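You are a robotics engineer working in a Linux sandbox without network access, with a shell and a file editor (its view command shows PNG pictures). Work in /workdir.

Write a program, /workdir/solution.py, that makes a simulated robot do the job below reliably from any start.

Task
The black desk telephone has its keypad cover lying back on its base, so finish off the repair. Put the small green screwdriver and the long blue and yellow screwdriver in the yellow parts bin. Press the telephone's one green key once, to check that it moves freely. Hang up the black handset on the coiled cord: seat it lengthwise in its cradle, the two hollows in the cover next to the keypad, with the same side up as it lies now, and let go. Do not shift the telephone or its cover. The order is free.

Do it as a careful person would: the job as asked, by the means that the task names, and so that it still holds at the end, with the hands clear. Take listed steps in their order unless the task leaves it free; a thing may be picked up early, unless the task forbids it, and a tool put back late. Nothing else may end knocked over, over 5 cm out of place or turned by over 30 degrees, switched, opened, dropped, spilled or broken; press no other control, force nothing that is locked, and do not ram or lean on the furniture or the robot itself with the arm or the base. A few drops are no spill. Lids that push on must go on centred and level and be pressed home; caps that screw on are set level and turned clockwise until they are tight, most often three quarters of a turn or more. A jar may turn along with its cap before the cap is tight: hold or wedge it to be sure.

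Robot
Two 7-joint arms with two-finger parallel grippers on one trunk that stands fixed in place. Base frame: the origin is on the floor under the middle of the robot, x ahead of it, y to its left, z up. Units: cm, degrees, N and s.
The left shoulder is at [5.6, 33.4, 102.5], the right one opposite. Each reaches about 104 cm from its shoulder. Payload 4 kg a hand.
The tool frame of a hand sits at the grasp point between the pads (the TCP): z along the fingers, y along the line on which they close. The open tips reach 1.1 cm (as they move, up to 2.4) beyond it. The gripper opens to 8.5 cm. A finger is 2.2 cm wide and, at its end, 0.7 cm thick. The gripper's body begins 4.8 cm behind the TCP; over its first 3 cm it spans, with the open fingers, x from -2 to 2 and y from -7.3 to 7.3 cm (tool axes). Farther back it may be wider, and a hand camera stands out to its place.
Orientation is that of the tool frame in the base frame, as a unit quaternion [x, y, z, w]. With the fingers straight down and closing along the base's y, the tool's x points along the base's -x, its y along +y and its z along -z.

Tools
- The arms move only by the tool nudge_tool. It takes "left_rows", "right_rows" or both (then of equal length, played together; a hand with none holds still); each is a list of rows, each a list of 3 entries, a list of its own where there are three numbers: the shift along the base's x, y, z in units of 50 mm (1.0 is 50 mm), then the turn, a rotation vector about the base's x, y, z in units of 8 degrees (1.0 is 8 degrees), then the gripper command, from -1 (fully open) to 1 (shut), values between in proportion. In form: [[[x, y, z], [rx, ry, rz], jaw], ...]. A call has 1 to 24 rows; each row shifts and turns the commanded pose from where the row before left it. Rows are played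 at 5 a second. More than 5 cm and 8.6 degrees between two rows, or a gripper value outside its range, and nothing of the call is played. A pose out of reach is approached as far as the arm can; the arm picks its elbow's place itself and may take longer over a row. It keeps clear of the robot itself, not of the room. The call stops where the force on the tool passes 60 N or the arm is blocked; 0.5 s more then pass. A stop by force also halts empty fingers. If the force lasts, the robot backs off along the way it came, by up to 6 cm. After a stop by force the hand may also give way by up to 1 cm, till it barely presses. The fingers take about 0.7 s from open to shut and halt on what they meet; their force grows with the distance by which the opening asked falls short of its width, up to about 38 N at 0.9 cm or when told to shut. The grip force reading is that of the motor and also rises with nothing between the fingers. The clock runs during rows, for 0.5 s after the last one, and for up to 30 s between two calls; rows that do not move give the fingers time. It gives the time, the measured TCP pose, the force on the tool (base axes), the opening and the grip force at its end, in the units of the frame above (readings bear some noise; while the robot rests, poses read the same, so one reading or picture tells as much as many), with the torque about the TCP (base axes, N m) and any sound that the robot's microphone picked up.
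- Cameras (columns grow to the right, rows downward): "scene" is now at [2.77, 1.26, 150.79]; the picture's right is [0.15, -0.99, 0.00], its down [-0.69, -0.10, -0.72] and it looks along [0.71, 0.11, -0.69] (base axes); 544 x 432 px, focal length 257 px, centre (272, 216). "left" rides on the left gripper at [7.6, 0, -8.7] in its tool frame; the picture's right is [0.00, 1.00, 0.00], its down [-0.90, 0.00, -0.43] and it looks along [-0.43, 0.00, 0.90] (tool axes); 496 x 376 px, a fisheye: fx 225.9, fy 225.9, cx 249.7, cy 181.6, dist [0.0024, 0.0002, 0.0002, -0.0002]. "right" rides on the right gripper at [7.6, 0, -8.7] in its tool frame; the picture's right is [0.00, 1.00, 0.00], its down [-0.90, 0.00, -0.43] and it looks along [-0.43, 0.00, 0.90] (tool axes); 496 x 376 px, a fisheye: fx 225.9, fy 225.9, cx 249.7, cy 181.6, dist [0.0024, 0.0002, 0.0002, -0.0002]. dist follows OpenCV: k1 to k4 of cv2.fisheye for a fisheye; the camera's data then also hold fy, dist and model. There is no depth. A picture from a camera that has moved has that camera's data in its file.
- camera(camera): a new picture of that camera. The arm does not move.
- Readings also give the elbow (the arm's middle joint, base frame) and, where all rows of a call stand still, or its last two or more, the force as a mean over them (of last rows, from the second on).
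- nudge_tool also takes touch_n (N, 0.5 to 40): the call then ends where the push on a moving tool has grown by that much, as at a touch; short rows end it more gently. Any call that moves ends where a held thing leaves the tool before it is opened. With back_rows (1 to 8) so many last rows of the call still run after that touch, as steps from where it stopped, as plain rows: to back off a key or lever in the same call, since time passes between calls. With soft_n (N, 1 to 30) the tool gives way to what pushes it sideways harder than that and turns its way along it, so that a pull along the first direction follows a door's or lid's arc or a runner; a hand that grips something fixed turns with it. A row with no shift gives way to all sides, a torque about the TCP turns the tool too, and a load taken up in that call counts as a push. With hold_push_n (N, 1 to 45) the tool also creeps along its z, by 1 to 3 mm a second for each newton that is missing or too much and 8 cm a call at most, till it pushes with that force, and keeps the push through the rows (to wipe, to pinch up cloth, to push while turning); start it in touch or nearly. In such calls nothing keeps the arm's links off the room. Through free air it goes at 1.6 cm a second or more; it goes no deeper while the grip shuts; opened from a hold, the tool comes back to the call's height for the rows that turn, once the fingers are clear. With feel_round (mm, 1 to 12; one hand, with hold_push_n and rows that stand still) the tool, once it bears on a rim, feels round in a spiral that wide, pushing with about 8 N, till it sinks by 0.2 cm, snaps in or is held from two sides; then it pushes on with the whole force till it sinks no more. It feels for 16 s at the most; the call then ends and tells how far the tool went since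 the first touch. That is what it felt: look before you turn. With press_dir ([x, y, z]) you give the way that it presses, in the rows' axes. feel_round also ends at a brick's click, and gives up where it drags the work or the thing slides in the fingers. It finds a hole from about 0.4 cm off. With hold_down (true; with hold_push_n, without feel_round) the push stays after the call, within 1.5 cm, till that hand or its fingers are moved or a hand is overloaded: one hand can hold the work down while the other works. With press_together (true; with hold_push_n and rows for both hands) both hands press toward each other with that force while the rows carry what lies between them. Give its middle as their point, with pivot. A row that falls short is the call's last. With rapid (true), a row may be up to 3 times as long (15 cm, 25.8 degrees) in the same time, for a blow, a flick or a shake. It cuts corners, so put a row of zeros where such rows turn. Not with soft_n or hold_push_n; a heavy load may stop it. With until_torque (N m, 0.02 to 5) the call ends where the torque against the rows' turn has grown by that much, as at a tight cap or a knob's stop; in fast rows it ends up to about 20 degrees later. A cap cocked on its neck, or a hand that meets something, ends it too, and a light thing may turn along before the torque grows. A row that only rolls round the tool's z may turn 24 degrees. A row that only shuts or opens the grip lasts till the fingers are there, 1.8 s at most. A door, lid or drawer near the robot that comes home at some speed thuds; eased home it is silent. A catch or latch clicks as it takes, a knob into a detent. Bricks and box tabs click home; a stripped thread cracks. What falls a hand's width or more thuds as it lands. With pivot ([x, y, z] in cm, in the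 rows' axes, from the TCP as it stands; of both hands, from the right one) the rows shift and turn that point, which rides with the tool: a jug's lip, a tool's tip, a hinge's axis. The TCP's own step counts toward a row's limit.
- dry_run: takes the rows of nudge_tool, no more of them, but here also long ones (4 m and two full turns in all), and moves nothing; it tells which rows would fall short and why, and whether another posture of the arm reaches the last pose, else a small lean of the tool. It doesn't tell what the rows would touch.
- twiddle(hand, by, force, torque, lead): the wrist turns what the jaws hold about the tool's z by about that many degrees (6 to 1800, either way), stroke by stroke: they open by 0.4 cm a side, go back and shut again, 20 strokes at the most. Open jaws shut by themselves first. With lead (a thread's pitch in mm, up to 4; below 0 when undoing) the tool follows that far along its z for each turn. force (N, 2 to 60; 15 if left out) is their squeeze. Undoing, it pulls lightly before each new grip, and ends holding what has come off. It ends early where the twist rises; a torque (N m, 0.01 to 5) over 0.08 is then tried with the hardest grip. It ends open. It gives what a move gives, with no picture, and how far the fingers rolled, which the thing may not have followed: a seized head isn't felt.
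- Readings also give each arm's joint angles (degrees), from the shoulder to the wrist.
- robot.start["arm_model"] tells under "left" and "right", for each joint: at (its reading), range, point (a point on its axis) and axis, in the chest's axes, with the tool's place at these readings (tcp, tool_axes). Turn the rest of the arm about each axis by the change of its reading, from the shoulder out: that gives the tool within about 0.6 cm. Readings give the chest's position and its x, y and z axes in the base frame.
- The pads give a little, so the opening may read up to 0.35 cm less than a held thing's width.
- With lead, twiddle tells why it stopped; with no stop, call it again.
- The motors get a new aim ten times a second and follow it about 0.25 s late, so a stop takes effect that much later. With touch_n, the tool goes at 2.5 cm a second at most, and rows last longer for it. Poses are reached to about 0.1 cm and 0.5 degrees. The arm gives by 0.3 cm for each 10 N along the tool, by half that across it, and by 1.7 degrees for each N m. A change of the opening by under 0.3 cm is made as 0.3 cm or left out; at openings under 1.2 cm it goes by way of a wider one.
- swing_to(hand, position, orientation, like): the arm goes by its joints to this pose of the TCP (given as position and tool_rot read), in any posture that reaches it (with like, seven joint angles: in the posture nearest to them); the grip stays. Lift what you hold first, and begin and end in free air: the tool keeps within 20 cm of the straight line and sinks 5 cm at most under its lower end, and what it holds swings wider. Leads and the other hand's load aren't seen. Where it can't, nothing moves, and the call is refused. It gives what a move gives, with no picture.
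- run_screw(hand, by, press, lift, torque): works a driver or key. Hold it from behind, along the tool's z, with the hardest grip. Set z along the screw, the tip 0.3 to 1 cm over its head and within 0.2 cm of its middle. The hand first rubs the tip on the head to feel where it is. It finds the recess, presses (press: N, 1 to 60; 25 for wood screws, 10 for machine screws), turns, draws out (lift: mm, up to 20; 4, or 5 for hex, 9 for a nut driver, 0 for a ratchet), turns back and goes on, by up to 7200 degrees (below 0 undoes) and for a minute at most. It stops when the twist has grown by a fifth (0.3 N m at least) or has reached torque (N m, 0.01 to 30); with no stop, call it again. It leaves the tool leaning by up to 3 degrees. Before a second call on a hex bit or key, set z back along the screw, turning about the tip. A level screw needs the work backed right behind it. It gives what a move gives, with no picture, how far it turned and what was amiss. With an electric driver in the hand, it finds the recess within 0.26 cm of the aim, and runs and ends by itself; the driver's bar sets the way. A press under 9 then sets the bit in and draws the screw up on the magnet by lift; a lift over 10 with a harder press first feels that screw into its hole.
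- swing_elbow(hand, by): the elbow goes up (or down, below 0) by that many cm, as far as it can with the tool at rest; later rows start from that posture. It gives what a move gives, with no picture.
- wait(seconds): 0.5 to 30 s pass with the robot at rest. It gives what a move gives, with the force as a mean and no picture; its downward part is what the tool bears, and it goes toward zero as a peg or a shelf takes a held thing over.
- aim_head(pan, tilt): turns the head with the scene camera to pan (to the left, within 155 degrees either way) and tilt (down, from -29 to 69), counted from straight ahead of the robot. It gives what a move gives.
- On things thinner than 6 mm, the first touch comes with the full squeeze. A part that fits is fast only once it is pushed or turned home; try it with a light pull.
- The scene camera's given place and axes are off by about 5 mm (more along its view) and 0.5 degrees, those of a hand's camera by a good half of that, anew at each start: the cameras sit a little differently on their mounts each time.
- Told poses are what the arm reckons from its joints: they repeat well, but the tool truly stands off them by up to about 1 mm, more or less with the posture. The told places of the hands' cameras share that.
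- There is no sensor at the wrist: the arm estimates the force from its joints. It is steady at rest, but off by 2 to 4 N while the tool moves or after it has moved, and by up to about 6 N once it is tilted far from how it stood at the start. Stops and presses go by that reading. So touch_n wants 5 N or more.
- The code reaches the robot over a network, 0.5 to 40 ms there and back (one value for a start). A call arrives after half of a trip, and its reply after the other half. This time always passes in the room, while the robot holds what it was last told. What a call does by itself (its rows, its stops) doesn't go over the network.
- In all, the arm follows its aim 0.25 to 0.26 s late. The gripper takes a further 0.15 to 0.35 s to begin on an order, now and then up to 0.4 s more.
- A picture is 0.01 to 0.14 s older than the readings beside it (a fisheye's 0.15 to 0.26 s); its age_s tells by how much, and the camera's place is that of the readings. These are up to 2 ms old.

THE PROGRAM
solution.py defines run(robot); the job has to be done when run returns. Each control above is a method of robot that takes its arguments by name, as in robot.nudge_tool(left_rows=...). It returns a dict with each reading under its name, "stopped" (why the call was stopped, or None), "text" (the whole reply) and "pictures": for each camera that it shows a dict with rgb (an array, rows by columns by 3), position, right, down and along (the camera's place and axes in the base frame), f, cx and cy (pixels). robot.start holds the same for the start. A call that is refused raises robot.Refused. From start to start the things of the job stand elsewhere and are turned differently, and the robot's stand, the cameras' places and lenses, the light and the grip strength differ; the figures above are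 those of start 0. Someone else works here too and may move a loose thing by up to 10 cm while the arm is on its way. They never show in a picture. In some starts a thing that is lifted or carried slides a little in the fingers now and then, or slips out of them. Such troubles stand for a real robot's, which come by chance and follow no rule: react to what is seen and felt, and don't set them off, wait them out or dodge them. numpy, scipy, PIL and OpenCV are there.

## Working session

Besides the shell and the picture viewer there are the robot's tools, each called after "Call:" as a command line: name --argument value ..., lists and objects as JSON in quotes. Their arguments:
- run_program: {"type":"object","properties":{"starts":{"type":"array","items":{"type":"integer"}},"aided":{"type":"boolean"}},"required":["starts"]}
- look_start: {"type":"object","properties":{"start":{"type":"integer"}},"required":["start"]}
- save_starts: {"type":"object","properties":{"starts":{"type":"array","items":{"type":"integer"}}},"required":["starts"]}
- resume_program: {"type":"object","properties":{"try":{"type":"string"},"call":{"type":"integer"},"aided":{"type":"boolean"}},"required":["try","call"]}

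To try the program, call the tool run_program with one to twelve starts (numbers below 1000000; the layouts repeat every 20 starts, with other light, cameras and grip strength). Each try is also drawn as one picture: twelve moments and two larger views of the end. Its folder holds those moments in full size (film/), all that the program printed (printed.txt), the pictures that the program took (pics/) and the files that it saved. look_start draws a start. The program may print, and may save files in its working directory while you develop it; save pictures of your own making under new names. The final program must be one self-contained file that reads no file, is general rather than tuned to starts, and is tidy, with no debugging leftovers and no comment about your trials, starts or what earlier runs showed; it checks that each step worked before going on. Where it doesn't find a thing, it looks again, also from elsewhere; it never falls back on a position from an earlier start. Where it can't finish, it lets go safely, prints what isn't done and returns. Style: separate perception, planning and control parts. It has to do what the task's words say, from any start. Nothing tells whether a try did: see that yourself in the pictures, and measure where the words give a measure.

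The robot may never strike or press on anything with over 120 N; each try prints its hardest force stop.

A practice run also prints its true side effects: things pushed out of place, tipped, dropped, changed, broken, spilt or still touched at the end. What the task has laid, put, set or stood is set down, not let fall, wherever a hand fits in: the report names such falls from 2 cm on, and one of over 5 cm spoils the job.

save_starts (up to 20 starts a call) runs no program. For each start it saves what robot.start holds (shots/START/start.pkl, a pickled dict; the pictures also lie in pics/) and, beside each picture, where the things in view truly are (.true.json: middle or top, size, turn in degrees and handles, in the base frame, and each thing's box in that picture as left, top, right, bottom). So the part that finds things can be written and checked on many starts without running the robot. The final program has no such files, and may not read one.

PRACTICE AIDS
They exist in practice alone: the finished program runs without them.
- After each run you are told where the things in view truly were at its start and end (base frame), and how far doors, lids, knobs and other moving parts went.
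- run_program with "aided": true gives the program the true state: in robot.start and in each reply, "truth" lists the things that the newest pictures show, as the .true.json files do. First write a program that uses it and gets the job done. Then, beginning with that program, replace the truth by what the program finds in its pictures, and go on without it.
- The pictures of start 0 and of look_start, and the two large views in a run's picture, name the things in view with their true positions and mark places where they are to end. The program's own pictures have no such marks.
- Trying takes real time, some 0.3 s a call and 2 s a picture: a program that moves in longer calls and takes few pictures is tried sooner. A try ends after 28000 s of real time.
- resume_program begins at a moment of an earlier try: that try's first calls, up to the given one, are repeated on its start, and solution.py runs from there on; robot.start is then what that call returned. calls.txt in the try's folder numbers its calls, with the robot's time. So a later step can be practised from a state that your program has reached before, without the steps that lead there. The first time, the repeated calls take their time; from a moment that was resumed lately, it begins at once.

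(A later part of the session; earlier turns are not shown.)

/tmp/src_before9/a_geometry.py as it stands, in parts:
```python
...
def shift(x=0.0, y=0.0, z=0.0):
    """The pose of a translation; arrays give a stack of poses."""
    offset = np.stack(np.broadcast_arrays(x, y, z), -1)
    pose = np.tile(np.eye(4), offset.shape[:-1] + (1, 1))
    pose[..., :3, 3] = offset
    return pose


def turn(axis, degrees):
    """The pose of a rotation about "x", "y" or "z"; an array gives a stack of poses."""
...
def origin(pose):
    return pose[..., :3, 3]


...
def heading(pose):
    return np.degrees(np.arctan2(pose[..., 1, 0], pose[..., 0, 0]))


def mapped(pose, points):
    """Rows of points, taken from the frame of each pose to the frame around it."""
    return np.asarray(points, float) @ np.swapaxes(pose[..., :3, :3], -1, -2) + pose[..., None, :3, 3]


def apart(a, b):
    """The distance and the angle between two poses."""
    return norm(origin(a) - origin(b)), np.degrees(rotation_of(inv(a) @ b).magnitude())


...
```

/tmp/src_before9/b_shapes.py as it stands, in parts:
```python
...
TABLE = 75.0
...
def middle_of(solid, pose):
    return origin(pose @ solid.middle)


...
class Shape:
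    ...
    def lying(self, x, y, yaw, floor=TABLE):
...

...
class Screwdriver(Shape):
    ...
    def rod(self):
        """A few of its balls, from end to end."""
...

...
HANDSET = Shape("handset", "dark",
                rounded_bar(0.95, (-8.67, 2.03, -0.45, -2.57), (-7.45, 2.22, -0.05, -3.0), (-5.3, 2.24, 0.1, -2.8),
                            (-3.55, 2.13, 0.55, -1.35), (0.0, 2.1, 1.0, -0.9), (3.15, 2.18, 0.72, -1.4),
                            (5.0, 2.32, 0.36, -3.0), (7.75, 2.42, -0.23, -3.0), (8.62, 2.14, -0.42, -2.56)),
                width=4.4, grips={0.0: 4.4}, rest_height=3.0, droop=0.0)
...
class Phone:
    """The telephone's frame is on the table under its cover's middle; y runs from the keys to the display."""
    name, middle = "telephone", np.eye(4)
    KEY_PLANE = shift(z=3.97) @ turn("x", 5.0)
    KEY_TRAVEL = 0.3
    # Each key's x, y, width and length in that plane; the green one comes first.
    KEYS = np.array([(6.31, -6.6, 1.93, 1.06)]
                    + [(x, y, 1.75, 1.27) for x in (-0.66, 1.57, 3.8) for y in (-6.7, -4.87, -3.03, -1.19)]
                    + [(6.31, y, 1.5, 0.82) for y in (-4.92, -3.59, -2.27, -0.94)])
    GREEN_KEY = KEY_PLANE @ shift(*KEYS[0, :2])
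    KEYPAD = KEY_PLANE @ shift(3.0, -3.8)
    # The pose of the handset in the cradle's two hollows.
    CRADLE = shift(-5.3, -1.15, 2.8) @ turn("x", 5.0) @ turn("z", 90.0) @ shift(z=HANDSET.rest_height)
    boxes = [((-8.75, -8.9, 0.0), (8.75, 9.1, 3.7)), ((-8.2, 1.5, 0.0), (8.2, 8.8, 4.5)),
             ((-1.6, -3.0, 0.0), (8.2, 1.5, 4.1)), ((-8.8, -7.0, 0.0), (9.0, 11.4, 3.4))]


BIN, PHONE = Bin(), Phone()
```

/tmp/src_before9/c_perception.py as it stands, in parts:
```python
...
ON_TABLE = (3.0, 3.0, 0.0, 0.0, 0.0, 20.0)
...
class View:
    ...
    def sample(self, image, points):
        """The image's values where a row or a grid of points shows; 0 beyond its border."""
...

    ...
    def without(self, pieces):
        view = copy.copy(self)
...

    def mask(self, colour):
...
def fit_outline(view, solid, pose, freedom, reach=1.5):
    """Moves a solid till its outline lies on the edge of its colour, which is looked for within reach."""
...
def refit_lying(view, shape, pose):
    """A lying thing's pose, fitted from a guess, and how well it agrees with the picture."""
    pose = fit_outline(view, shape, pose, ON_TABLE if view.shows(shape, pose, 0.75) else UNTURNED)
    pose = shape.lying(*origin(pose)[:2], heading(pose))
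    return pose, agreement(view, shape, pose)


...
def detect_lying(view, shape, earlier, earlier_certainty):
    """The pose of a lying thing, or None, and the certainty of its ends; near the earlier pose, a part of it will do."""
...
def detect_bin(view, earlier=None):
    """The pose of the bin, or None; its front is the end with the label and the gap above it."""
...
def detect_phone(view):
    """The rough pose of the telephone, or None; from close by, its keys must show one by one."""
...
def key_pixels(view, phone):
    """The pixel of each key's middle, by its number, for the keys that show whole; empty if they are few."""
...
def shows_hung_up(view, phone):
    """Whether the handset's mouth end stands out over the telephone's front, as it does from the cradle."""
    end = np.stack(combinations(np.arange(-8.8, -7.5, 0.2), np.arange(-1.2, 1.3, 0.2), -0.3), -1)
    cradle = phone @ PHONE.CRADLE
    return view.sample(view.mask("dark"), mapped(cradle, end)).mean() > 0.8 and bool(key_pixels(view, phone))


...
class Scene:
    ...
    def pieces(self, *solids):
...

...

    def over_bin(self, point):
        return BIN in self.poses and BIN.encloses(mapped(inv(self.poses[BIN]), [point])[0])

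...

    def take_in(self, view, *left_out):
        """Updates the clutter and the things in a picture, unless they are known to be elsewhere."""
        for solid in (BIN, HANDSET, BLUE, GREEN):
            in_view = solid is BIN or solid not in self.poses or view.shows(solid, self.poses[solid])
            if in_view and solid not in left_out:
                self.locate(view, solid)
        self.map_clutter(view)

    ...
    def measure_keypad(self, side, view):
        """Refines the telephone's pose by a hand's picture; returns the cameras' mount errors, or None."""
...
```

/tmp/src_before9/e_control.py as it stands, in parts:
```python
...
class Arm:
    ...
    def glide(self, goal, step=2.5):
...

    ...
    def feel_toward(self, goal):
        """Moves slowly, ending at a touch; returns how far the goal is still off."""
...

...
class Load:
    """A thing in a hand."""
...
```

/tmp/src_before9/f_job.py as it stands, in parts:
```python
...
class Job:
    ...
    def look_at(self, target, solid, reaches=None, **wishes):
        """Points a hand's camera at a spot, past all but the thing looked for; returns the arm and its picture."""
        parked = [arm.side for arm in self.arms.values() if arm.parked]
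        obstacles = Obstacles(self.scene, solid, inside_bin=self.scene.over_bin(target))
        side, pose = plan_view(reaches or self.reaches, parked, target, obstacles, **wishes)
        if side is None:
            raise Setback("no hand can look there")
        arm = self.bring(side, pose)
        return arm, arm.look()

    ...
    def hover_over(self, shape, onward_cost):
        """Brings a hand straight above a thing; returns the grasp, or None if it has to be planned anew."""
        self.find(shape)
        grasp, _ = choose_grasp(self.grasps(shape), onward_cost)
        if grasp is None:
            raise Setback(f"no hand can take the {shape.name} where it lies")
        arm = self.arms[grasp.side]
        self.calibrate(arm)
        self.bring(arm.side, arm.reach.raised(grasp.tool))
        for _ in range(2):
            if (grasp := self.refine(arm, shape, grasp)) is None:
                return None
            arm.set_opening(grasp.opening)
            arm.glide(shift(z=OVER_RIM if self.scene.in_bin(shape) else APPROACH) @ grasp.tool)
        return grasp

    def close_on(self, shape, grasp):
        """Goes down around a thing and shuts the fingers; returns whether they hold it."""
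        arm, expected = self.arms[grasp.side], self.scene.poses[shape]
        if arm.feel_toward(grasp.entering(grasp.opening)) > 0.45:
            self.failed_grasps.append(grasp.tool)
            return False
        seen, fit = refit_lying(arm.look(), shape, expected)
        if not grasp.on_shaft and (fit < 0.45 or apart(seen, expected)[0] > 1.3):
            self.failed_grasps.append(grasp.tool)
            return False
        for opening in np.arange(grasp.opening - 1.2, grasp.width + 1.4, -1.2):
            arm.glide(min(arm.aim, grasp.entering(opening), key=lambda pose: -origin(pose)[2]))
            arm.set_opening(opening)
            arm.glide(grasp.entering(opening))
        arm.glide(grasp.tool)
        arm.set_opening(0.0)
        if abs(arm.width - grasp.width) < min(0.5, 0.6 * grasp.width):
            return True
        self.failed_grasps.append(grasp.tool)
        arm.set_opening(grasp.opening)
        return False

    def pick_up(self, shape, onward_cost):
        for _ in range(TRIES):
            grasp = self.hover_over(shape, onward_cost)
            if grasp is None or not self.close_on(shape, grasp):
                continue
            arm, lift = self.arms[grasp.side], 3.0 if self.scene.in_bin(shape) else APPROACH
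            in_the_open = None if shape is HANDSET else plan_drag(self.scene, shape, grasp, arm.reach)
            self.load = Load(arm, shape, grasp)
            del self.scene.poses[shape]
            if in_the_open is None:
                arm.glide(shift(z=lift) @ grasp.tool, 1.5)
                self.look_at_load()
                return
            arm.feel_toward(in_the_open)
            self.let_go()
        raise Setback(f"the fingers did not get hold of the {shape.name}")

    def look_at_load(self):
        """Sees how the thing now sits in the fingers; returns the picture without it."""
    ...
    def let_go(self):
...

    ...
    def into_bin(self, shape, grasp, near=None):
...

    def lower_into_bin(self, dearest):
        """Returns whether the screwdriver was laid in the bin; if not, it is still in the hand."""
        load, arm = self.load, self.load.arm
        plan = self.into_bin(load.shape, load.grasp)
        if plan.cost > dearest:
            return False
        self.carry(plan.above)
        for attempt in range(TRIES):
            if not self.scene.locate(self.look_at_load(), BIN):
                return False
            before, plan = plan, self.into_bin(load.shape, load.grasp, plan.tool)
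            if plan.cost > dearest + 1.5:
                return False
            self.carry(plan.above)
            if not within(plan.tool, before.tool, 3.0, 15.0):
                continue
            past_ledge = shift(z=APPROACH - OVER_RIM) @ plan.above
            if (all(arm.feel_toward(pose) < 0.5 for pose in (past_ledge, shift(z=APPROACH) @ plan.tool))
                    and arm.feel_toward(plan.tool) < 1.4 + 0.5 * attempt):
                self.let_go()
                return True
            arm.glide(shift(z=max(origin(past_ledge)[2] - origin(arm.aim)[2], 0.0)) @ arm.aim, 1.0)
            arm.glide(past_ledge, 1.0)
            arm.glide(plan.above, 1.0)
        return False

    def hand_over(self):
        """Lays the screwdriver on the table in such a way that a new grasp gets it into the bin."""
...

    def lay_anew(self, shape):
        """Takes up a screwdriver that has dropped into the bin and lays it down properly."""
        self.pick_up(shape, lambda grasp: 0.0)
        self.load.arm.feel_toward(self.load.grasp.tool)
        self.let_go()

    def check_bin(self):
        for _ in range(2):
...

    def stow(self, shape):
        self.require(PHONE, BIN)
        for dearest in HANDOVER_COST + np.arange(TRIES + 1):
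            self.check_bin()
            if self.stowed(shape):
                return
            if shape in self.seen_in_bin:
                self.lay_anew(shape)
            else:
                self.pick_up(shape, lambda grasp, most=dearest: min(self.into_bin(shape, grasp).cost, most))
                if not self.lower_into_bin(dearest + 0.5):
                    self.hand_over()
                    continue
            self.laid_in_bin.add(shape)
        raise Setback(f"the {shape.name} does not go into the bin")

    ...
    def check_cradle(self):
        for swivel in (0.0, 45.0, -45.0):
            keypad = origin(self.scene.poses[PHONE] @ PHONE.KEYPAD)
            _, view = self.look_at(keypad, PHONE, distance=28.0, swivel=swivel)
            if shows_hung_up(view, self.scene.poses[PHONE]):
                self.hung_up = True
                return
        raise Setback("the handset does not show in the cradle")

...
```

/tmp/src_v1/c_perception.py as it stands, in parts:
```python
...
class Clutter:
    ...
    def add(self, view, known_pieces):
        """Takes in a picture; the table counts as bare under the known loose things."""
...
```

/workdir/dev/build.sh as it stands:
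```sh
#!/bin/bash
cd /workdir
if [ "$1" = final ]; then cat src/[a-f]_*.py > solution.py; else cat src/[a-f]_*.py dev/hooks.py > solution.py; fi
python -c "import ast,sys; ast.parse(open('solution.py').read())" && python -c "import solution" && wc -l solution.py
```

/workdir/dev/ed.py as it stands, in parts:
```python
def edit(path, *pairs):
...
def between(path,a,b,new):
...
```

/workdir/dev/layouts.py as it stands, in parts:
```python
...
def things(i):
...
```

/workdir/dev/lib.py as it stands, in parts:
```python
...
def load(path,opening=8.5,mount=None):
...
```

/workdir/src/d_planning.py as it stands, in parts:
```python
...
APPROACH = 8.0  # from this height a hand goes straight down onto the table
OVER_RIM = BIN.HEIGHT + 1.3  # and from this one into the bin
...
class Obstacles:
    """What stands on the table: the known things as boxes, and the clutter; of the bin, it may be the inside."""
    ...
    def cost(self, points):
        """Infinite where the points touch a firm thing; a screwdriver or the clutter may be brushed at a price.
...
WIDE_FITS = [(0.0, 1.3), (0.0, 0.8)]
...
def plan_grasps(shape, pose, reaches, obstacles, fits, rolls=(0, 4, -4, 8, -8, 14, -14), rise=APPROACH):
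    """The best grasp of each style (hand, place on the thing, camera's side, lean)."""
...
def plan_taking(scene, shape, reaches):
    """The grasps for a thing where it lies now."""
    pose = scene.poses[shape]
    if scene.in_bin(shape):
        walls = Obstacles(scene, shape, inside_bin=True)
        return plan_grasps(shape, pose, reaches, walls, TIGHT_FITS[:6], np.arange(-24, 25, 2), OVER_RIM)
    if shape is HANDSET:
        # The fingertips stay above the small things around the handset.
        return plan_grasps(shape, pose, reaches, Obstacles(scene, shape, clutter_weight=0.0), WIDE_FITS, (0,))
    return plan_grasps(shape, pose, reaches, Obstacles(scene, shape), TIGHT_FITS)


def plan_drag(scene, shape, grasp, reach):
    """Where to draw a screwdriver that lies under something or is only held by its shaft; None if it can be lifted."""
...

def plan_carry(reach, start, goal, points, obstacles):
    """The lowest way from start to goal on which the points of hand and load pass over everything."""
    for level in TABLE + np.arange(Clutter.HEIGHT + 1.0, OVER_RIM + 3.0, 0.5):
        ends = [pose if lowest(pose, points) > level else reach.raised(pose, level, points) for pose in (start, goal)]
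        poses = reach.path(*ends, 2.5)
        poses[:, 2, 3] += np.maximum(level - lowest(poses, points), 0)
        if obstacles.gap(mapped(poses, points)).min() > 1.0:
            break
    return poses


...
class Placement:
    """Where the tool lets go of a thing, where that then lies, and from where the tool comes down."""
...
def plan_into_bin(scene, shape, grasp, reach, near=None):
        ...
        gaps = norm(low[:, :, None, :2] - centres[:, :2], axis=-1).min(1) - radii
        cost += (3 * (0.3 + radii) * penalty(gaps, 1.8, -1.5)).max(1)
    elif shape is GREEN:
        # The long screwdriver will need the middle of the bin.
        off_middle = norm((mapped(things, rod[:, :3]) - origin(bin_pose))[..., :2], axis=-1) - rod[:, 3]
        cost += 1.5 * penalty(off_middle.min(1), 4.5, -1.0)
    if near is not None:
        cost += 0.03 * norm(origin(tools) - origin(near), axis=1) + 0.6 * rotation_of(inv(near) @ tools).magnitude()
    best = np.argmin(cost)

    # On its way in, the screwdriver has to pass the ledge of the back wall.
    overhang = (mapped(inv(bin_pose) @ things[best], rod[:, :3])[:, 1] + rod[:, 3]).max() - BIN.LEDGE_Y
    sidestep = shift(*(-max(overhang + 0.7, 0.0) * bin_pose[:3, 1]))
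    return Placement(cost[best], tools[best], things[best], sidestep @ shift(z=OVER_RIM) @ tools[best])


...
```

View /workdir/view/a.png

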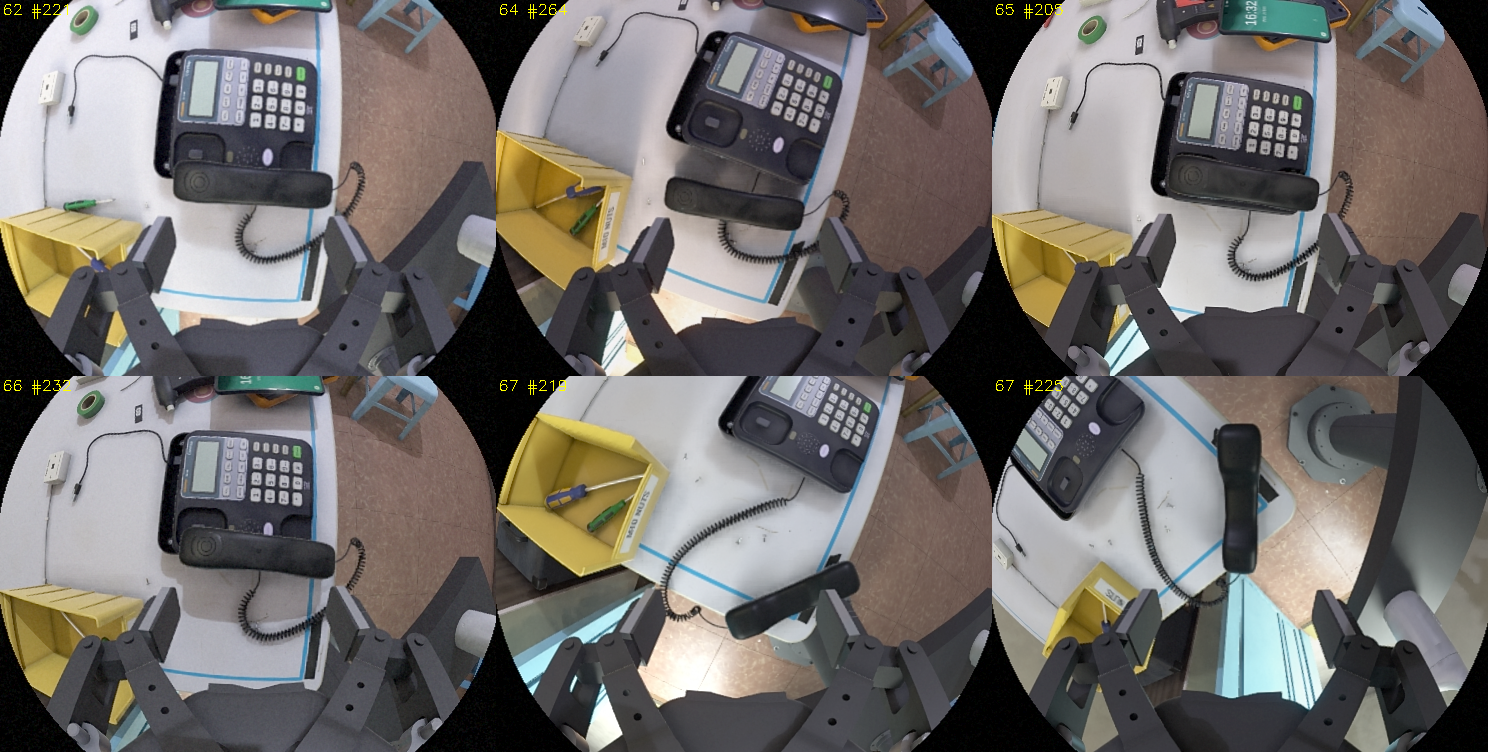

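```bash
cd /workdir/dev && python - <<'E'
from ed import *
edit('b_shapes.py',
('''    # The pose of the handset in the cradle's two hollows.
''','''    # What a thing on the cover rests on, and the pose of the handset in the cradle's two hollows.
    COVER = shift(z=3.2) @ turn("x", 5.0)
'''),
('''((-8.8, -7.0, 0.0), (9.0, 11.4, 3.4))]
''','''((-8.8, -7.0, 0.0), (9.0, 11.4, 3.4))]

    def encloses(self, point):
        return abs(point[0]) < 10.0 and abs(point[1]) < 11.0
'''))
edit('c_perception.py',
('''    pose = shape.lying(*origin(pose)[:2], heading(pose))
    return pose, agreement''','''    pose = shape.lying(*origin(pose)[:2], heading(pose), floor)
    return pose, agreement'''),
('''    pose = fit_outline(view, shape, pose, ON_TABLE if view.shows''','''    floor = origin(pose)[2] - shape.rest_height
    pose = fit_outline(view, shape, pose, ON_TABLE if view.shows'''),
('''    cradle = phone @ PHONE.CRADLE
    return view.sample(view.mask("dark"), mapped(cradle, end)).mean() > 0.8 and bool(key_pixels(view, phone))
''','''    return view.sample(view.mask("dark"), mapped(phone @ PHONE.CRADLE, end)).mean() > 0.8
'''))
between('c_perception.py','    def over_bin(self, point):','    def take_in(','''    def over(self, solid, point):
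        return solid in self.poses and solid.encloses(mapped(inv(self.poses[solid]), [point])[0])

    def in_bin(self, shape):
        return shape in self.poses and self.over(BIN, middle_of(shape, self.poses[shape]))

    def on_phone(self, shape):
        return shape is HANDSET and shape in self.poses and self.over(PHONE, origin(self.poses[shape]))

    def lay(self, shape, pose):
        """Notes that a thing lies below a pose: on the table, on the bin's floor or on the telephone."""
        floor = TABLE + BIN.FLOOR * self.over(BIN, middle_of(shape, pose))
        self.poses[shape] = shape.lying(*origin(pose)[:2], heading(pose), floor)
        if self.on_phone(shape):
            local = inv(self.poses[PHONE]) @ pose
            self.poses[shape] = self.poses[PHONE] @ PHONE.COVER @ shape.lying(*origin(local)[:2], heading(local), 0.0)

    def locate(self, view, solid):
        """Looks for a thing in a picture and keeps its pose; returns whether it is accounted for.

        A handset let go over the telephone, black on black, counts as lying there unless it shows elsewhere.
        """
        if isinstance(solid, Shape):
            view = view.without(self.pieces(PHONE)) if solid is HANDSET else view
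            pose, self.certainties[solid] = detect_lying(view, solid, self.poses.get(solid), self.certainties.get(solid))
            if pose is not None:
                self.lay(solid, pose)
        elif (pose := detect_bin(view, self.poses.get(BIN)) if solid is BIN else detect_phone(view)) is not None:
            self.poses[solid] = pose
        if pose is not None:
            self.footprints += self.pieces(solid)
        return pose is not None or self.on_phone(solid)

''')
edit('d_planning.py',
('''        return plan_grasps(shape, pose, reaches, Obstacles(scene, shape, clutter_weight=0.0), WIDE_FITS, (0,))
''','''        obstacles = Obstacles(scene, shape, PHONE if scene.on_phone(shape) else None, clutter_weight=0.0)
        return plan_grasps(shape, pose, reaches, obstacles, WIDE_FITS, (0,))
'''),
('''    best = np.argmin(cost)

    # On its way in, the screwdriver has to pass the ledge of the back wall.
    overhang = (mapped(inv(bin_pose) @ things[best], rod[:, :3])[:, 1] + rod[:, 3]).max() - BIN.LEDGE_Y
    sidestep = shift(*(-max(overhang + 0.7, 0.0) * bin_pose[:3, 1]))
    return Placement(cost[best], tools[best], things[best], sidestep @ shift(z=OVER_RIM) @ tools[best])
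''','''    best = np.argmin(cost)
    return Placement(cost[best], tools[best], things[best], way_up(scene, shape, things[best]) @ tools[best])
'''),
('''def plan_carry(''','''def way_up(scene, shape, pose):
    """The shift that lifts a lying thing clear; in the bin, it has to pass the ledge of the back wall."""
    if not scene.over(BIN, middle_of(shape, pose)):
        return shift(z=APPROACH)
    bin_pose = scene.poses[BIN]
    overhang = (mapped(inv(bin_pose) @ pose, shape.body[:, :3])[:, 1] + shape.body[:, 3]).max() - BIN.LEDGE_Y
    return shift(*(-max(overhang + 0.7, 0.0) * bin_pose[:3, 1])) @ shift(z=OVER_RIM)


def plan_carry('''))
edit('d_planning.py',('''    bin_pose = scene.poses[BIN]
    overhang = (mapped(inv(bin_pose) @ pose, shape.body[:, :3])[:, 1] + shape.body[:, 3]).max() - BIN.LEDGE_Y
''','''    bin_pose, balls = scene.poses[BIN], np.vstack(shape.parts)
    overhang = (mapped(inv(bin_pose) @ pose, balls[:, :3])[:, 1] + balls[:, 3]).max() - BIN.LEDGE_Y
'''))
edit('f_job.py',
('self.scene.over_bin(target)','self.scene.over(BIN, target)'),
('''        if not grasp.on_shaft and (fit < 0.45 or apart(seen, expected)[0] > 1.3):
''','''        hard_to_see = grasp.on_shaft or self.scene.on_phone(shape)
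        if not hard_to_see and (fit < 0.45 or apart(seen, expected)[0] > 1.3):
'''),
('''            arm, lift = self.arms[grasp.side], 3.0 if self.scene.in_bin(shape) else APPROACH
            in_the_open = None if shape is HANDSET else plan_drag(self.scene, shape, grasp, arm.reach)
            self.load = Load(arm, shape, grasp)
            del self.scene.poses[shape]
            if in_the_open is None:
                arm.glide(shift(z=lift) @ grasp.tool, 1.5)
                self.look_at_load()
                return
''','''            arm = self.arms[grasp.side]
            in_the_open = None if shape is HANDSET else plan_drag(self.scene, shape, grasp, arm.reach)
            self.load, pose = Load(arm, shape, grasp), self.scene.poses.pop(shape)
            if in_the_open is None:
                arm.glide(way_up(self.scene, shape, pose) @ grasp.tool, 1.5)
                return
'''),
('''        load, arm = self.load, self.load.arm
        plan = self.into_bin(load.shape, load.grasp)
''','''        load, arm = self.load, self.load.arm
        self.look_at_load()
        plan = self.into_bin(load.shape, load.grasp)
'''),
('''    def lay_anew(self, shape):
        """Takes up a screwdriver that has dropped into the bin and lays it down properly."""
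        self.pick_up(shape, lambda grasp: 0.0)
        self.load.arm.feel_toward(self.load.grasp.tool)
        self.let_go()

''',''),
('''    def stow(self, shape):
        self.require''','''    def stow(self, shape):
        """Lays a screwdriver in the bin; one that has merely dropped in may be propped up, and is taken anew."""
        self.require'''),
('''            if shape in self.seen_in_bin:
                self.lay_anew(shape)
            else:
                self.pick_up(shape, lambda grasp, most=dearest: min(self.into_bin(shape, grasp).cost, most))
                if not self.lower_into_bin(dearest + 0.5):
                    self.hand_over()
                    continue
            self.laid_in_bin.add(shape)
''','''            self.pick_up(shape, lambda grasp, most=dearest: min(self.into_bin(shape, grasp).cost, most))
            if self.lower_into_bin(dearest + 0.5):
                self.laid_in_bin.add(shape)
            else:
                self.hand_over()
'''),
('''            _, view = self.look_at(keypad, PHONE, distance=28.0, swivel=swivel)
            if shows_hung_up(view, self.scene.poses[PHONE]):
''','''            arm, view = self.look_at(keypad, PHONE, distance=28.0, swivel=swivel)
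            if self.measure_keypad(arm, view) and shows_hung_up(view, self.scene.poses[PHONE]):
'''))
E
grep -n "over_bin" ../src/*.py *.py | head; cd .. && dev/build.sh
```

```text
1974 solution.py
```

```bash
cd /workdir && dev/build.sh && cat dev/dropper.py >> solution.py && python -c "import solution"
```

```text
1974 solution.py
```

Call:
run_program --starts '[62,65,66,68,69,70]' --aided true

```text
start 62: the program ran to its end; ended at 776 s after 321 calls; force stops 0; side effects: solder offcut was pushed out of place; picture: runs/026_start62/film.png
truly, at the start (base frame, cm): green screwdriver middle [69.9, 17.7, 75.6], turned 135.0 degrees; parts bin middle [56.9, 25.8, 81.2], turned -45.0 degrees; blue screwdriver middle [66.0, -14.7, 75.9], turned -141.0 degrees; telephone handset middle [37.2, 10.6, 77.0], turned 166.0 degrees; handset cradle top [49.8, -6.3, 77.7], turned -45.0 degrees; star key middle [49.2, -13.5, 78.2], slid to -0.0 (shut 0.0, open 0.2); zero key middle [50.8, -15.1, 78.2], slid to -0.0 (shut 0.0, open 0.2); seven key middle [50.5, -12.2, 78.3], slid to -0.0 (shut 0.0, open 0.2); hash key middle [52.4, -16.7, 78.2], slid to -0.0 (shut 0.0, open 0.2); eight key middle [52.1, -13.8, 78.3], slid to -0.0 (shut 0.0, open 0.2); four key middle [51.8, -10.9, 78.5], slid to -0.0 (shut 0.0, open 0.2); nine key middle [53.7, -15.4, 78.3], slid to -0.0 (shut 0.0, open 0.2); five key middle [53.4, -12.5, 78.5], slid to -0.0 (shut 0.0, open 0.2); six key middle [55.0, -14.1, 78.5], slid to -0.0 (shut 0.0, open 0.2); one key middle [53.1, -9.7, 78.7], slid to -0.0 (shut 0.0, open 0.2); two key middle [54.7, -11.2, 78.7], slid to -0.0 (shut 0.0, open 0.2)
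truly, at the end (base frame, cm): green screwdriver middle [52.1, 24.9, 76.0], turned 79.0 degrees; parts bin middle [56.9, 25.8, 81.3], turned -45.0 degrees; blue screwdriver middle [56.7, 25.3, 76.3], turned -107.0 degrees; speaker key middle [54.1, -18.4, 78.2], slid to -0.0 (shut 0.0, open 0.2); telephone handset middle [49.9, -6.6, 79.7], turned -45.0 degrees; handset cradle top [49.8, -6.3, 77.7], turned -45.0 degrees
truly, parts that move: star key slides from 0 (shut) to 2 (open) mm: -0 at the start, -0 to -0 on the way, -0 at the end; zero key slides from 0 (shut) to 2 (open) mm: -0 at the start, -0 to -0 on the way, -0 at the end; seven key slides from 0 (shut) to 2 (open) mm: -0 at the start, -0 to -0 on the way, -0 at the end; hash key slides from 0 (shut) to 2 (open) mm: -0 at the start, -0 to -0 on the way, -0 at the end; eight key slides from 0 (shut) to 2 (open) mm: -0 at the start, -0 to -0 on the way, -0 at the end; four key slides from 0 (shut) to 2 (open) mm: -0 at the start, -0 to -0 on the way, -0 at the end; nine key slides from 0 (shut) to 2 (open) mm: -0 at the start, -0 to -0 on the way, -0 at the end; five key slides from 0 (shut) to 2 (open) mm: -0 at the start, -0 to -0 on the way, -0 at the end
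Could not put the green screwdriver in the bin: it slipped out of the fingers
Could not put the blue screwdriver in the bin: it slipped out of the fingers
Could not hang up the handset: it slipped out of the fingers
Could not hang up the handset: it slipped out of the fingers
Done.
cpu 216 s

start 65: the program ran to its end; ended at 1071 s after 480 calls; force stops 0; side effects: handset was dropped, not set down; picture: runs/026_start65/film.png
truly, at the start (base frame, cm): green screwdriver middle [79.6, 20.9, 75.6], turned -1.0 degrees; parts bin middle [64.0, 25.8, 81.2], turned -45.0 degrees; blue screwdriver middle [73.1, -14.7, 75.9], turned -141.0 degrees; telephone handset middle [44.3, 10.5, 77.0], turned 166.0 degrees; handset cradle top [56.9, -6.3, 77.7], turned -45.0 degrees; seven key middle [57.6, -12.3, 78.3], slid to -0.0 (shut 0.0, open 0.2); four key middle [58.9, -11.0, 78.5], slid to -0.0 (shut 0.0, open 0.2); hash key middle [59.4, -16.7, 78.2], slid to -0.0 (shut 0.0, open 0.2); telephone cover middle [61.5, -9.3, 78.0], turned -45.0 degrees; strip of black tape middle [37.7, -2.0, 75.0], turned -45.0 degrees; telephone base middle [63.1, -7.8, 76.7], turned -46.0 degrees; coiled cord middle [49.8, 14.0, 75.5]; smartphone middle [73.7, -25.1, 79.5], turned -40.0 degrees
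truly, at the end (base frame, cm): green screwdriver middle [60.3, 21.6, 76.0], turned 107.0 degrees; parts bin middle [64.0, 25.8, 81.3], turned -45.0 degrees; blue screwdriver middle [65.6, -21.7, 75.8], turned -142.0 degrees; speaker key middle [61.0, -18.4, 78.2], slid to -0.0 (shut 0.0, open 0.2); telephone handset middle [56.9, -6.5, 79.7], turned -45.0 degrees; handset cradle top [56.9, -6.3, 77.7], turned -46.0 degrees
truly, parts that move: seven key slides from 0 (shut) to 2 (open) mm: -0 at the start, -0 to -0 on the way, -0 at the end; four key slides from 0 (shut) to 2 (open) mm: -0 at the start, -0 to -0 on the way, -0 at the end; hash key slides from 0 (shut) to 2 (open) mm: -0 at the start, -0 to -0 on the way, -0 at the end; multimeter dial turns from 0 (shut) to 90 (open) degrees: -0 at the start, -0 to -0 on the way, -0 at the end; glue gun trigger slides from 0 (shut) to 11 (open) mm: -0 at the start, -0 to -0 on the way, -0 at the end; speaker key slides from 0 (shut) to 2 (open) mm: -0 at the start, -0 to 1.5 on the way, -0 at the end; delete key slides from 0 (shut) to 2 (open) mm: -0 at the start, -0 to -0 on the way, -0 at the end; memory one key slides from 0 (shut) to 2 (open) mm: -0 at the start, -0 to -0 on the way, -0 at the end
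Could not put the green screwdriver in the bin: it slipped out of the fingers
Could not put the blue screwdriver in the bin: it slipped out of the fingers
Could not put the blue screwdriver in the bin: it slipped out of the fingers
Could not put the blue screwdriver in the bin: the blue screwdriver is not to be seen
Could not hang up the handset: it slipped out of the fingers
Could not put the blue screwdriver in the bin: the blue screwdriver is not to be seen
Could not put the blue screwdriver in the bin: the blue screwdriver is not to be seen
Could not put the blue screwdriver in the bin: the blue screwdriver is not to be seen
Could not put the blue screwdriver in the bin: the blue screwdriver is not to be seen
Could not put the blue screwdriver in the bin: the blue screwdriver is not to be seen
Could not put the blue screwdriver in the bin: the blue screwdriver is not to be seen
Not done: put the blue screwdriver in the bin
cpu 373 s

start 66: the program ran to its end; ended at 636 s after 269 calls; force stops 0; side effects: none; picture: runs/026_start66/film.png
truly, at the start (base frame, cm): green screwdriver middle [70.0, 5.5, 75.6], turned -71.0 degrees; parts bin middle [60.4, 22.3, 81.2], turned -45.0 degrees; blue screwdriver middle [69.5, -18.2, 75.9], turned -141.0 degrees; telephone handset middle [40.8, 7.0, 77.0], turned 166.0 degrees; handset cradle top [53.4, -9.8, 77.7], turned -45.0 degrees; telephone cover middle [57.9, -12.8, 78.0], turned -45.0 degrees; strip of black tape middle [34.1, -5.5, 75.0], turned -45.0 degrees; telephone base middle [59.6, -11.3, 76.7], turned -46.0 degrees; coiled cord middle [46.3, 10.5, 75.5]
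truly, at the end (base frame, cm): green screwdriver middle [55.6, 19.9, 76.0], turned -101.0 degrees; parts bin middle [60.4, 22.3, 81.2], turned -45.0 degrees; blue screwdriver middle [60.0, 22.8, 76.3], turned 77.0 degrees; speaker key middle [57.6, -21.9, 78.2], slid to -0.0 (shut 0.0, open 0.2); telephone handset middle [53.2, -10.0, 79.7], turned -45.0 degrees; handset cradle top [53.3, -9.9, 77.7], turned -45.0 degrees
truly, parts that move: glue gun trigger slides from 0 (shut) to 11 (open) mm: -0 at the start, -0 to -0 on the way, -0 at the end; speaker key slides from 0 (shut) to 2 (open) mm: -0 at the start, -0 to 1.5 on the way, -0 at the end; two key slides from 0 (shut) to 2 (open) mm: -0 at the start, -0 to -0 on the way, -0 at the end; memory one key slides from 0 (shut) to 2 (open) mm: -0 at the start, -0 to -0 on the way, -0 at the end; three key slides from 0 (shut) to 2 (open) mm: -0 at the start, -0 to -0 on the way, -0 at the end; hold key slides from 0 (shut) to 2 (open) mm: -0 at the start, -0 to -0 on the way, -0 at the end; five key slides from 0 (shut) to 2 (open) mm: -0 at the start, -0 to -0 on the way, -0 at the end; memory two key slides from 0 (shut) to 2 (open) mm: -0 at the start, -0 to -0 on the way, -0 at the end
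Could not put the green screwdriver in the bin: it slipped out of the fingers
Could not put the blue screwdriver in the bin: it slipped out of the fingers
Could not hang up the handset: it slipped out of the fingers
Done.
cpu 172 s

start 68: the program ran to its end; ended at 674 s after 292 calls; force stops 0; side effects: green screwdriver was dropped, not set down; green screwdriver was let fall 10 cm into its place; picture: runs/026_start68/film.png
truly, at the start (base frame, cm): green screwdriver middle [69.3, 7.6, 75.6], turned 33.0 degrees; parts bin middle [56.9, 25.8, 81.2], turned -45.0 degrees; blue screwdriver middle [66.0, -14.7, 75.9], turned -141.0 degrees; speaker key middle [54.2, -18.4, 78.2], slid to -0.0 (shut 0.0, open 0.2); telephone handset middle [37.2, 10.5, 77.0], turned 166.0 degrees; handset cradle top [49.8, -6.3, 77.7], turned -45.0 degrees; coiled cord middle [42.7, 14.0, 75.5]; hook switch middle [54.7, -1.4, 78.6], slid to -0.0 (shut 0.0, open 0.6); star key middle [49.2, -13.5, 78.2], slid to -0.0 (shut 0.0, open 0.2); seven key middle [50.5, -12.3, 78.3], slid to -0.0 (shut 0.0, open 0.2); zero key middle [50.8, -15.1, 78.2], slid to -0.0 (shut 0.0, open 0.2); four key middle [51.8, -11.0, 78.5], slid to -0.0 (shut 0.0, open 0.2); eight key middle [52.1, -13.8, 78.3], slid to -0.0 (shut 0.0, open 0.2); hash key middle [52.4, -16.7, 78.2], slid to -0.0 (shut 0.0, open 0.2); five key middle [53.4, -12.5, 78.5], slid to -0.0 (shut 0.0, open 0.2); one key middle [53.1, -9.7, 78.7], slid to -0.0 (shut 0.0, open 0.2)
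truly, at the end (base frame, cm): green screwdriver middle [52.9, 22.1, 76.0], turned -168.0 degrees; parts bin middle [56.9, 25.8, 81.2], turned -45.0 degrees; blue screwdriver middle [57.4, 25.7, 76.3], turned 17.0 degrees; speaker key middle [54.2, -18.5, 78.2], slid to -0.0 (shut 0.0, open 0.2); telephone handset middle [49.8, -6.6, 79.7], turned -44.0 degrees; handset cradle top [49.8, -6.4, 77.7], turned -45.0 degrees
truly, parts that move: speaker key slides from 0 (shut) to 2 (open) mm: -0 at the start, -0 to 1.5 on the way, -0 at the end; hook switch slides from 0 (shut) to 6 (open) mm: -0 at the start, -0 to 1.9 on the way, 1.9 at the end; star key slides from 0 (shut) to 2 (open) mm: -0 at the start, -0 to -0 on the way, -0 at the end; seven key slides from 0 (shut) to 2 (open) mm: -0 at the start, -0 to -0 on the way, -0 at the end; zero key slides from 0 (shut) to 2 (open) mm: -0 at the start, -0 to -0 on the way, -0 at the end; four key slides from 0 (shut) to 2 (open) mm: -0 at the start, -0 to -0 on the way, -0 at the end; eight key slides from 0 (shut) to 2 (open) mm: -0 at the start, -0 to -0 on the way, -0 at the end; hash key slides from 0 (shut) to 2 (open) mm: -0 at the start, -0 to -0 on the way, -0 at the end
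Could not put the green screwdriver in the bin: it slipped out of the fingers
Could not put the blue screwdriver in the bin: it slipped out of the fingers
Could not hang up the handset: it slipped out of the fingers
Done.
cpu 199 s

start 69: the program ran to its end; ended at 632 s after 257 calls; force stops 0; side effects: green screwdriver was dropped, not set down; green screwdriver was let fall 7 cm into its place; picture: runs/026_start69/film.png
truly, at the start (base frame, cm): green screwdriver middle [71.6, -0.9, 75.6], turned -57.0 degrees; parts bin middle [64.0, 18.7, 81.2], turned -45.0 degrees; blue screwdriver middle [73.1, -21.8, 75.9], turned -141.0 degrees; telephone handset middle [44.3, 3.5, 77.0], turned 166.0 degrees; handset cradle top [56.9, -13.4, 77.7], turned -45.0 degrees; coiled cord middle [49.8, 6.9, 75.5]; star key middle [56.3, -20.6, 78.2], slid to -0.0 (shut 0.0, open 0.2); strip of black tape middle [37.7, -9.1, 75.0], turned -45.0 degrees; telephone cover middle [61.5, -16.3, 78.0], turned -45.0 degrees
truly, at the end (base frame, cm): green screwdriver middle [70.9, 17.2, 76.0], turned 41.0 degrees; parts bin middle [64.0, 18.7, 81.2], turned -45.0 degrees; blue screwdriver middle [64.4, 17.9, 76.5], turned 13.0 degrees; speaker key middle [61.2, -25.4, 78.2], slid to -0.0 (shut 0.0, open 0.2); telephone handset middle [56.9, -13.7, 79.7], turned -45.0 degrees; handset cradle top [56.9, -13.4, 77.7], turned -45.0 degrees
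truly, parts that move: star key slides from 0 (shut) to 2 (open) mm: -0 at the start, -0 to -0 on the way, -0 at the end; glue gun trigger slides from 0 (shut) to 11 (open) mm: -0 at the start, -0 to -0 on the way, -0 at the end; speaker key slides from 0 (shut) to 2 (open) mm: -0 at the start, -0 to 1.5 on the way, -0 at the end; exit key slides from 0 (shut) to 2 (open) mm: -0 at the start, -0 to -0 on the way, -0 at the end; volume key slides from 0 (shut) to 2 (open) mm: -0 at the start, -0 to -0 on the way, -0 at the end; hold key slides from 0 (shut) to 2 (open) mm: -0 at the start, -0 to -0 on the way, -0 at the end; mute key slides from 0 (shut) to 2 (open) mm: -0 at the start, -0 to -0 on the way, -0 at the end; delete key slides from 0 (shut) to 2 (open) mm: -0 at the start, -0 to -0 on the way, -0 at the end
Could not put the green screwdriver in the bin: it slipped out of the fingers
Could not put the green screwdriver in the bin: no hand can take the green screwdriver where it lies
Could not put the green screwdriver in the bin: no hand can take the green screwdriver where it lies
Could not put the blue screwdriver in the bin: it slipped out of the fingers
Could not hang up the handset: it slipped out of the fingers
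Could not put the green screwdriver in the bin: no hand can take the green screwdriver where it lies
Could not put the green screwdriver in the bin: no hand can take the green screwdriver where it lies
Could not put the green screwdriver in the bin: no hand can take the green screwdriver where it lies
Could not put the green screwdriver in the bin: no hand can take the green screwdriver where it lies
Could not put the green screwdriver in the bin: no hand can take the green screwdriver where it lies
Could not put the green screwdriver in the bin: no hand can take the green screwdriver where it lies
Not done: put the green screwdriver in the bin
cpu 223 s

start 70: the program ran to its end; ended at 740 s after 315 calls; force stops 0; side effects: none; picture: runs/026_start70/film.png
truly, at the start (base frame, cm): green screwdriver middle [78.4, 11.3, 75.6], turned 16.0 degrees; parts bin middle [71.1, 25.8, 81.2], turned -45.0 degrees; blue screwdriver middle [80.2, -14.7, 75.9], turned -141.0 degrees; telephone handset middle [51.4, 10.6, 77.0], turned 166.0 degrees; handset cradle top [64.0, -6.3, 77.7], turned -45.0 degrees; strip of black tape middle [44.7, -2.0, 75.0], turned -45.0 degrees; telephone cover middle [68.5, -9.2, 78.0], turned -45.0 degrees
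truly, at the end (base frame, cm): green screwdriver middle [68.7, 26.9, 76.0], turned 74.0 degrees; parts bin middle [71.1, 25.8, 81.2], turned -45.0 degrees; blue screwdriver middle [70.8, 27.0, 76.3], turned 77.0 degrees; speaker key middle [68.3, -18.4, 78.2], slid to -0.0 (shut 0.0, open 0.2); telephone handset middle [63.9, -6.5, 79.7], turned -45.0 degrees; handset cradle top [63.9, -6.3, 77.7], turned -45.0 degrees
truly, parts that move: glue gun trigger slides from 0 (shut) to 11 (open) mm: -0 at the start, -0 to -0 on the way, -0 at the end; speaker key slides from 0 (shut) to 2 (open) mm: -0 at the start, -0 to 1.5 on the way, -0 at the end; mute key slides from 0 (shut) to 2 (open) mm: -0 at the start, -0 to -0 on the way, -0 at the end; volume key slides from 0 (shut) to 2 (open) mm: -0 at the start, -0 to -0 on the way, -0 at the end; hold key slides from 0 (shut) to 2 (open) mm: -0 at the start, -0 to -0 on the way, -0 at the end; one key slides from 0 (shut) to 2 (open) mm: -0 at the start, -0 to -0 on the way, -0 at the end; exit key slides from 0 (shut) to 2 (open) mm: -0 at the start, -0 to -0 on the way, -0 at the end; two key slides from 0 (shut) to 2 (open) mm: -0 at the start, -0 to -0 on the way, -0 at the end
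Could not put the green screwdriver in the bin: it slipped out of the fingers
Could not put the blue screwdriver in the bin: it slipped out of the fingers
Could not hang up the handset: it slipped out of the fingers
Done.
cpu 165 s
```

```bash
cd /workdir && dev/build.sh final; grep -H "DROP" runs/026_*/log.txt | sed 's/runs\/026_//; s/\/log.txt: */ /'
```

```text
1868 solution.py
start62 ! DROP green screwdriver (59.86 17.08 90.12|yaw -173.4 pitch -7.4)
start62 ! DROP blue screwdriver (65.93 -8.12 88.71|yaw -91.5 pitch 9.9)
start62 ! DROP handset (39.77 6.25 87.04|yaw -41.0 pitch -3.2)
start65 ! DROP green screwdriver (65.90 23.25 89.89|yaw 57.4 pitch 6.9)
start65 ! DROP blue screwdriver (75.73 -15.46 88.01|yaw -94.4 pitch 2.5)
start65 ! DROP handset (56.70 -6.58 88.71|yaw 45.2 pitch -5.0)
start66 ! DROP green screwdriver (58.83 16.94 89.76|yaw -76.9 pitch 3.0)
start66 ! DROP blue screwdriver (66.01 -3.13 84.14|yaw -166.8 pitch 2.3)
start66 ! DROP handset (50.92 -7.82 88.75|yaw 44.6 pitch -5.1)
start68 ! DROP green screwdriver (57.26 19.95 89.78|yaw 65.5 pitch 4.7)
start68 ! DROP blue screwdriver (64.21 -5.95 90.76|yaw -99.5 pitch 13.2)
start68 ! DROP handset (45.72 -2.72 88.68|yaw 44.8 pitch -4.9)
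start69 ! DROP green screwdriver (65.82 9.44 89.88|yaw -13.2 pitch 0.3)
start69 ! DROP blue screwdriver (67.91 0.77 84.08|yaw 179.8 pitch 3.0)
start69 ! DROP handset (48.94 -5.64 88.70|yaw 41.2 pitch -5.5)
start70 ! DROP green screwdriver (78.56 9.99 88.24|yaw 14.6 pitch 1.4)
start70 ! DROP blue screwdriver (87.13 2.25 95.29|yaw 28.4 pitch -49.9)
start70 ! DROP handset (63.84 -6.62 81.99|yaw 45.2 pitch -4.6)
```

```bash
cd /workdir && ls && ls runs | tail -20 && wc -l src/*.py solution.py && cat dev/build.sh
```

```text
dev
pics
runs
shots
solution.py
src
start0
view
023_start43
023_start45
023_start46
023_start54
023_start57
024_start34
025_start60
025_start61
025_start62
025_start63
025_start64
025_start65
025_start66
025_start67
026_start62
026_start65
026_start66
026_start68
026_start69
026_start70
   101 src/a_geometry.py
   205 src/b_shapes.py
   589 src/c_perception.py
   414 src/d_planning.py
   162 src/e_control.py
   397 src/f_job.py
  1868 solution.py
  3736 total
#!/bin/bash
cd /workdir
if [ "$1" = final ]; then cat src/[a-f]_*.py > solution.py; else cat src/[a-f]_*.py dev/hooks.py > solution.py; fi
python -c "import ast,sys; ast.parse(open('solution.py').read())" && python -c "import solution" && wc -l solution.py
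```

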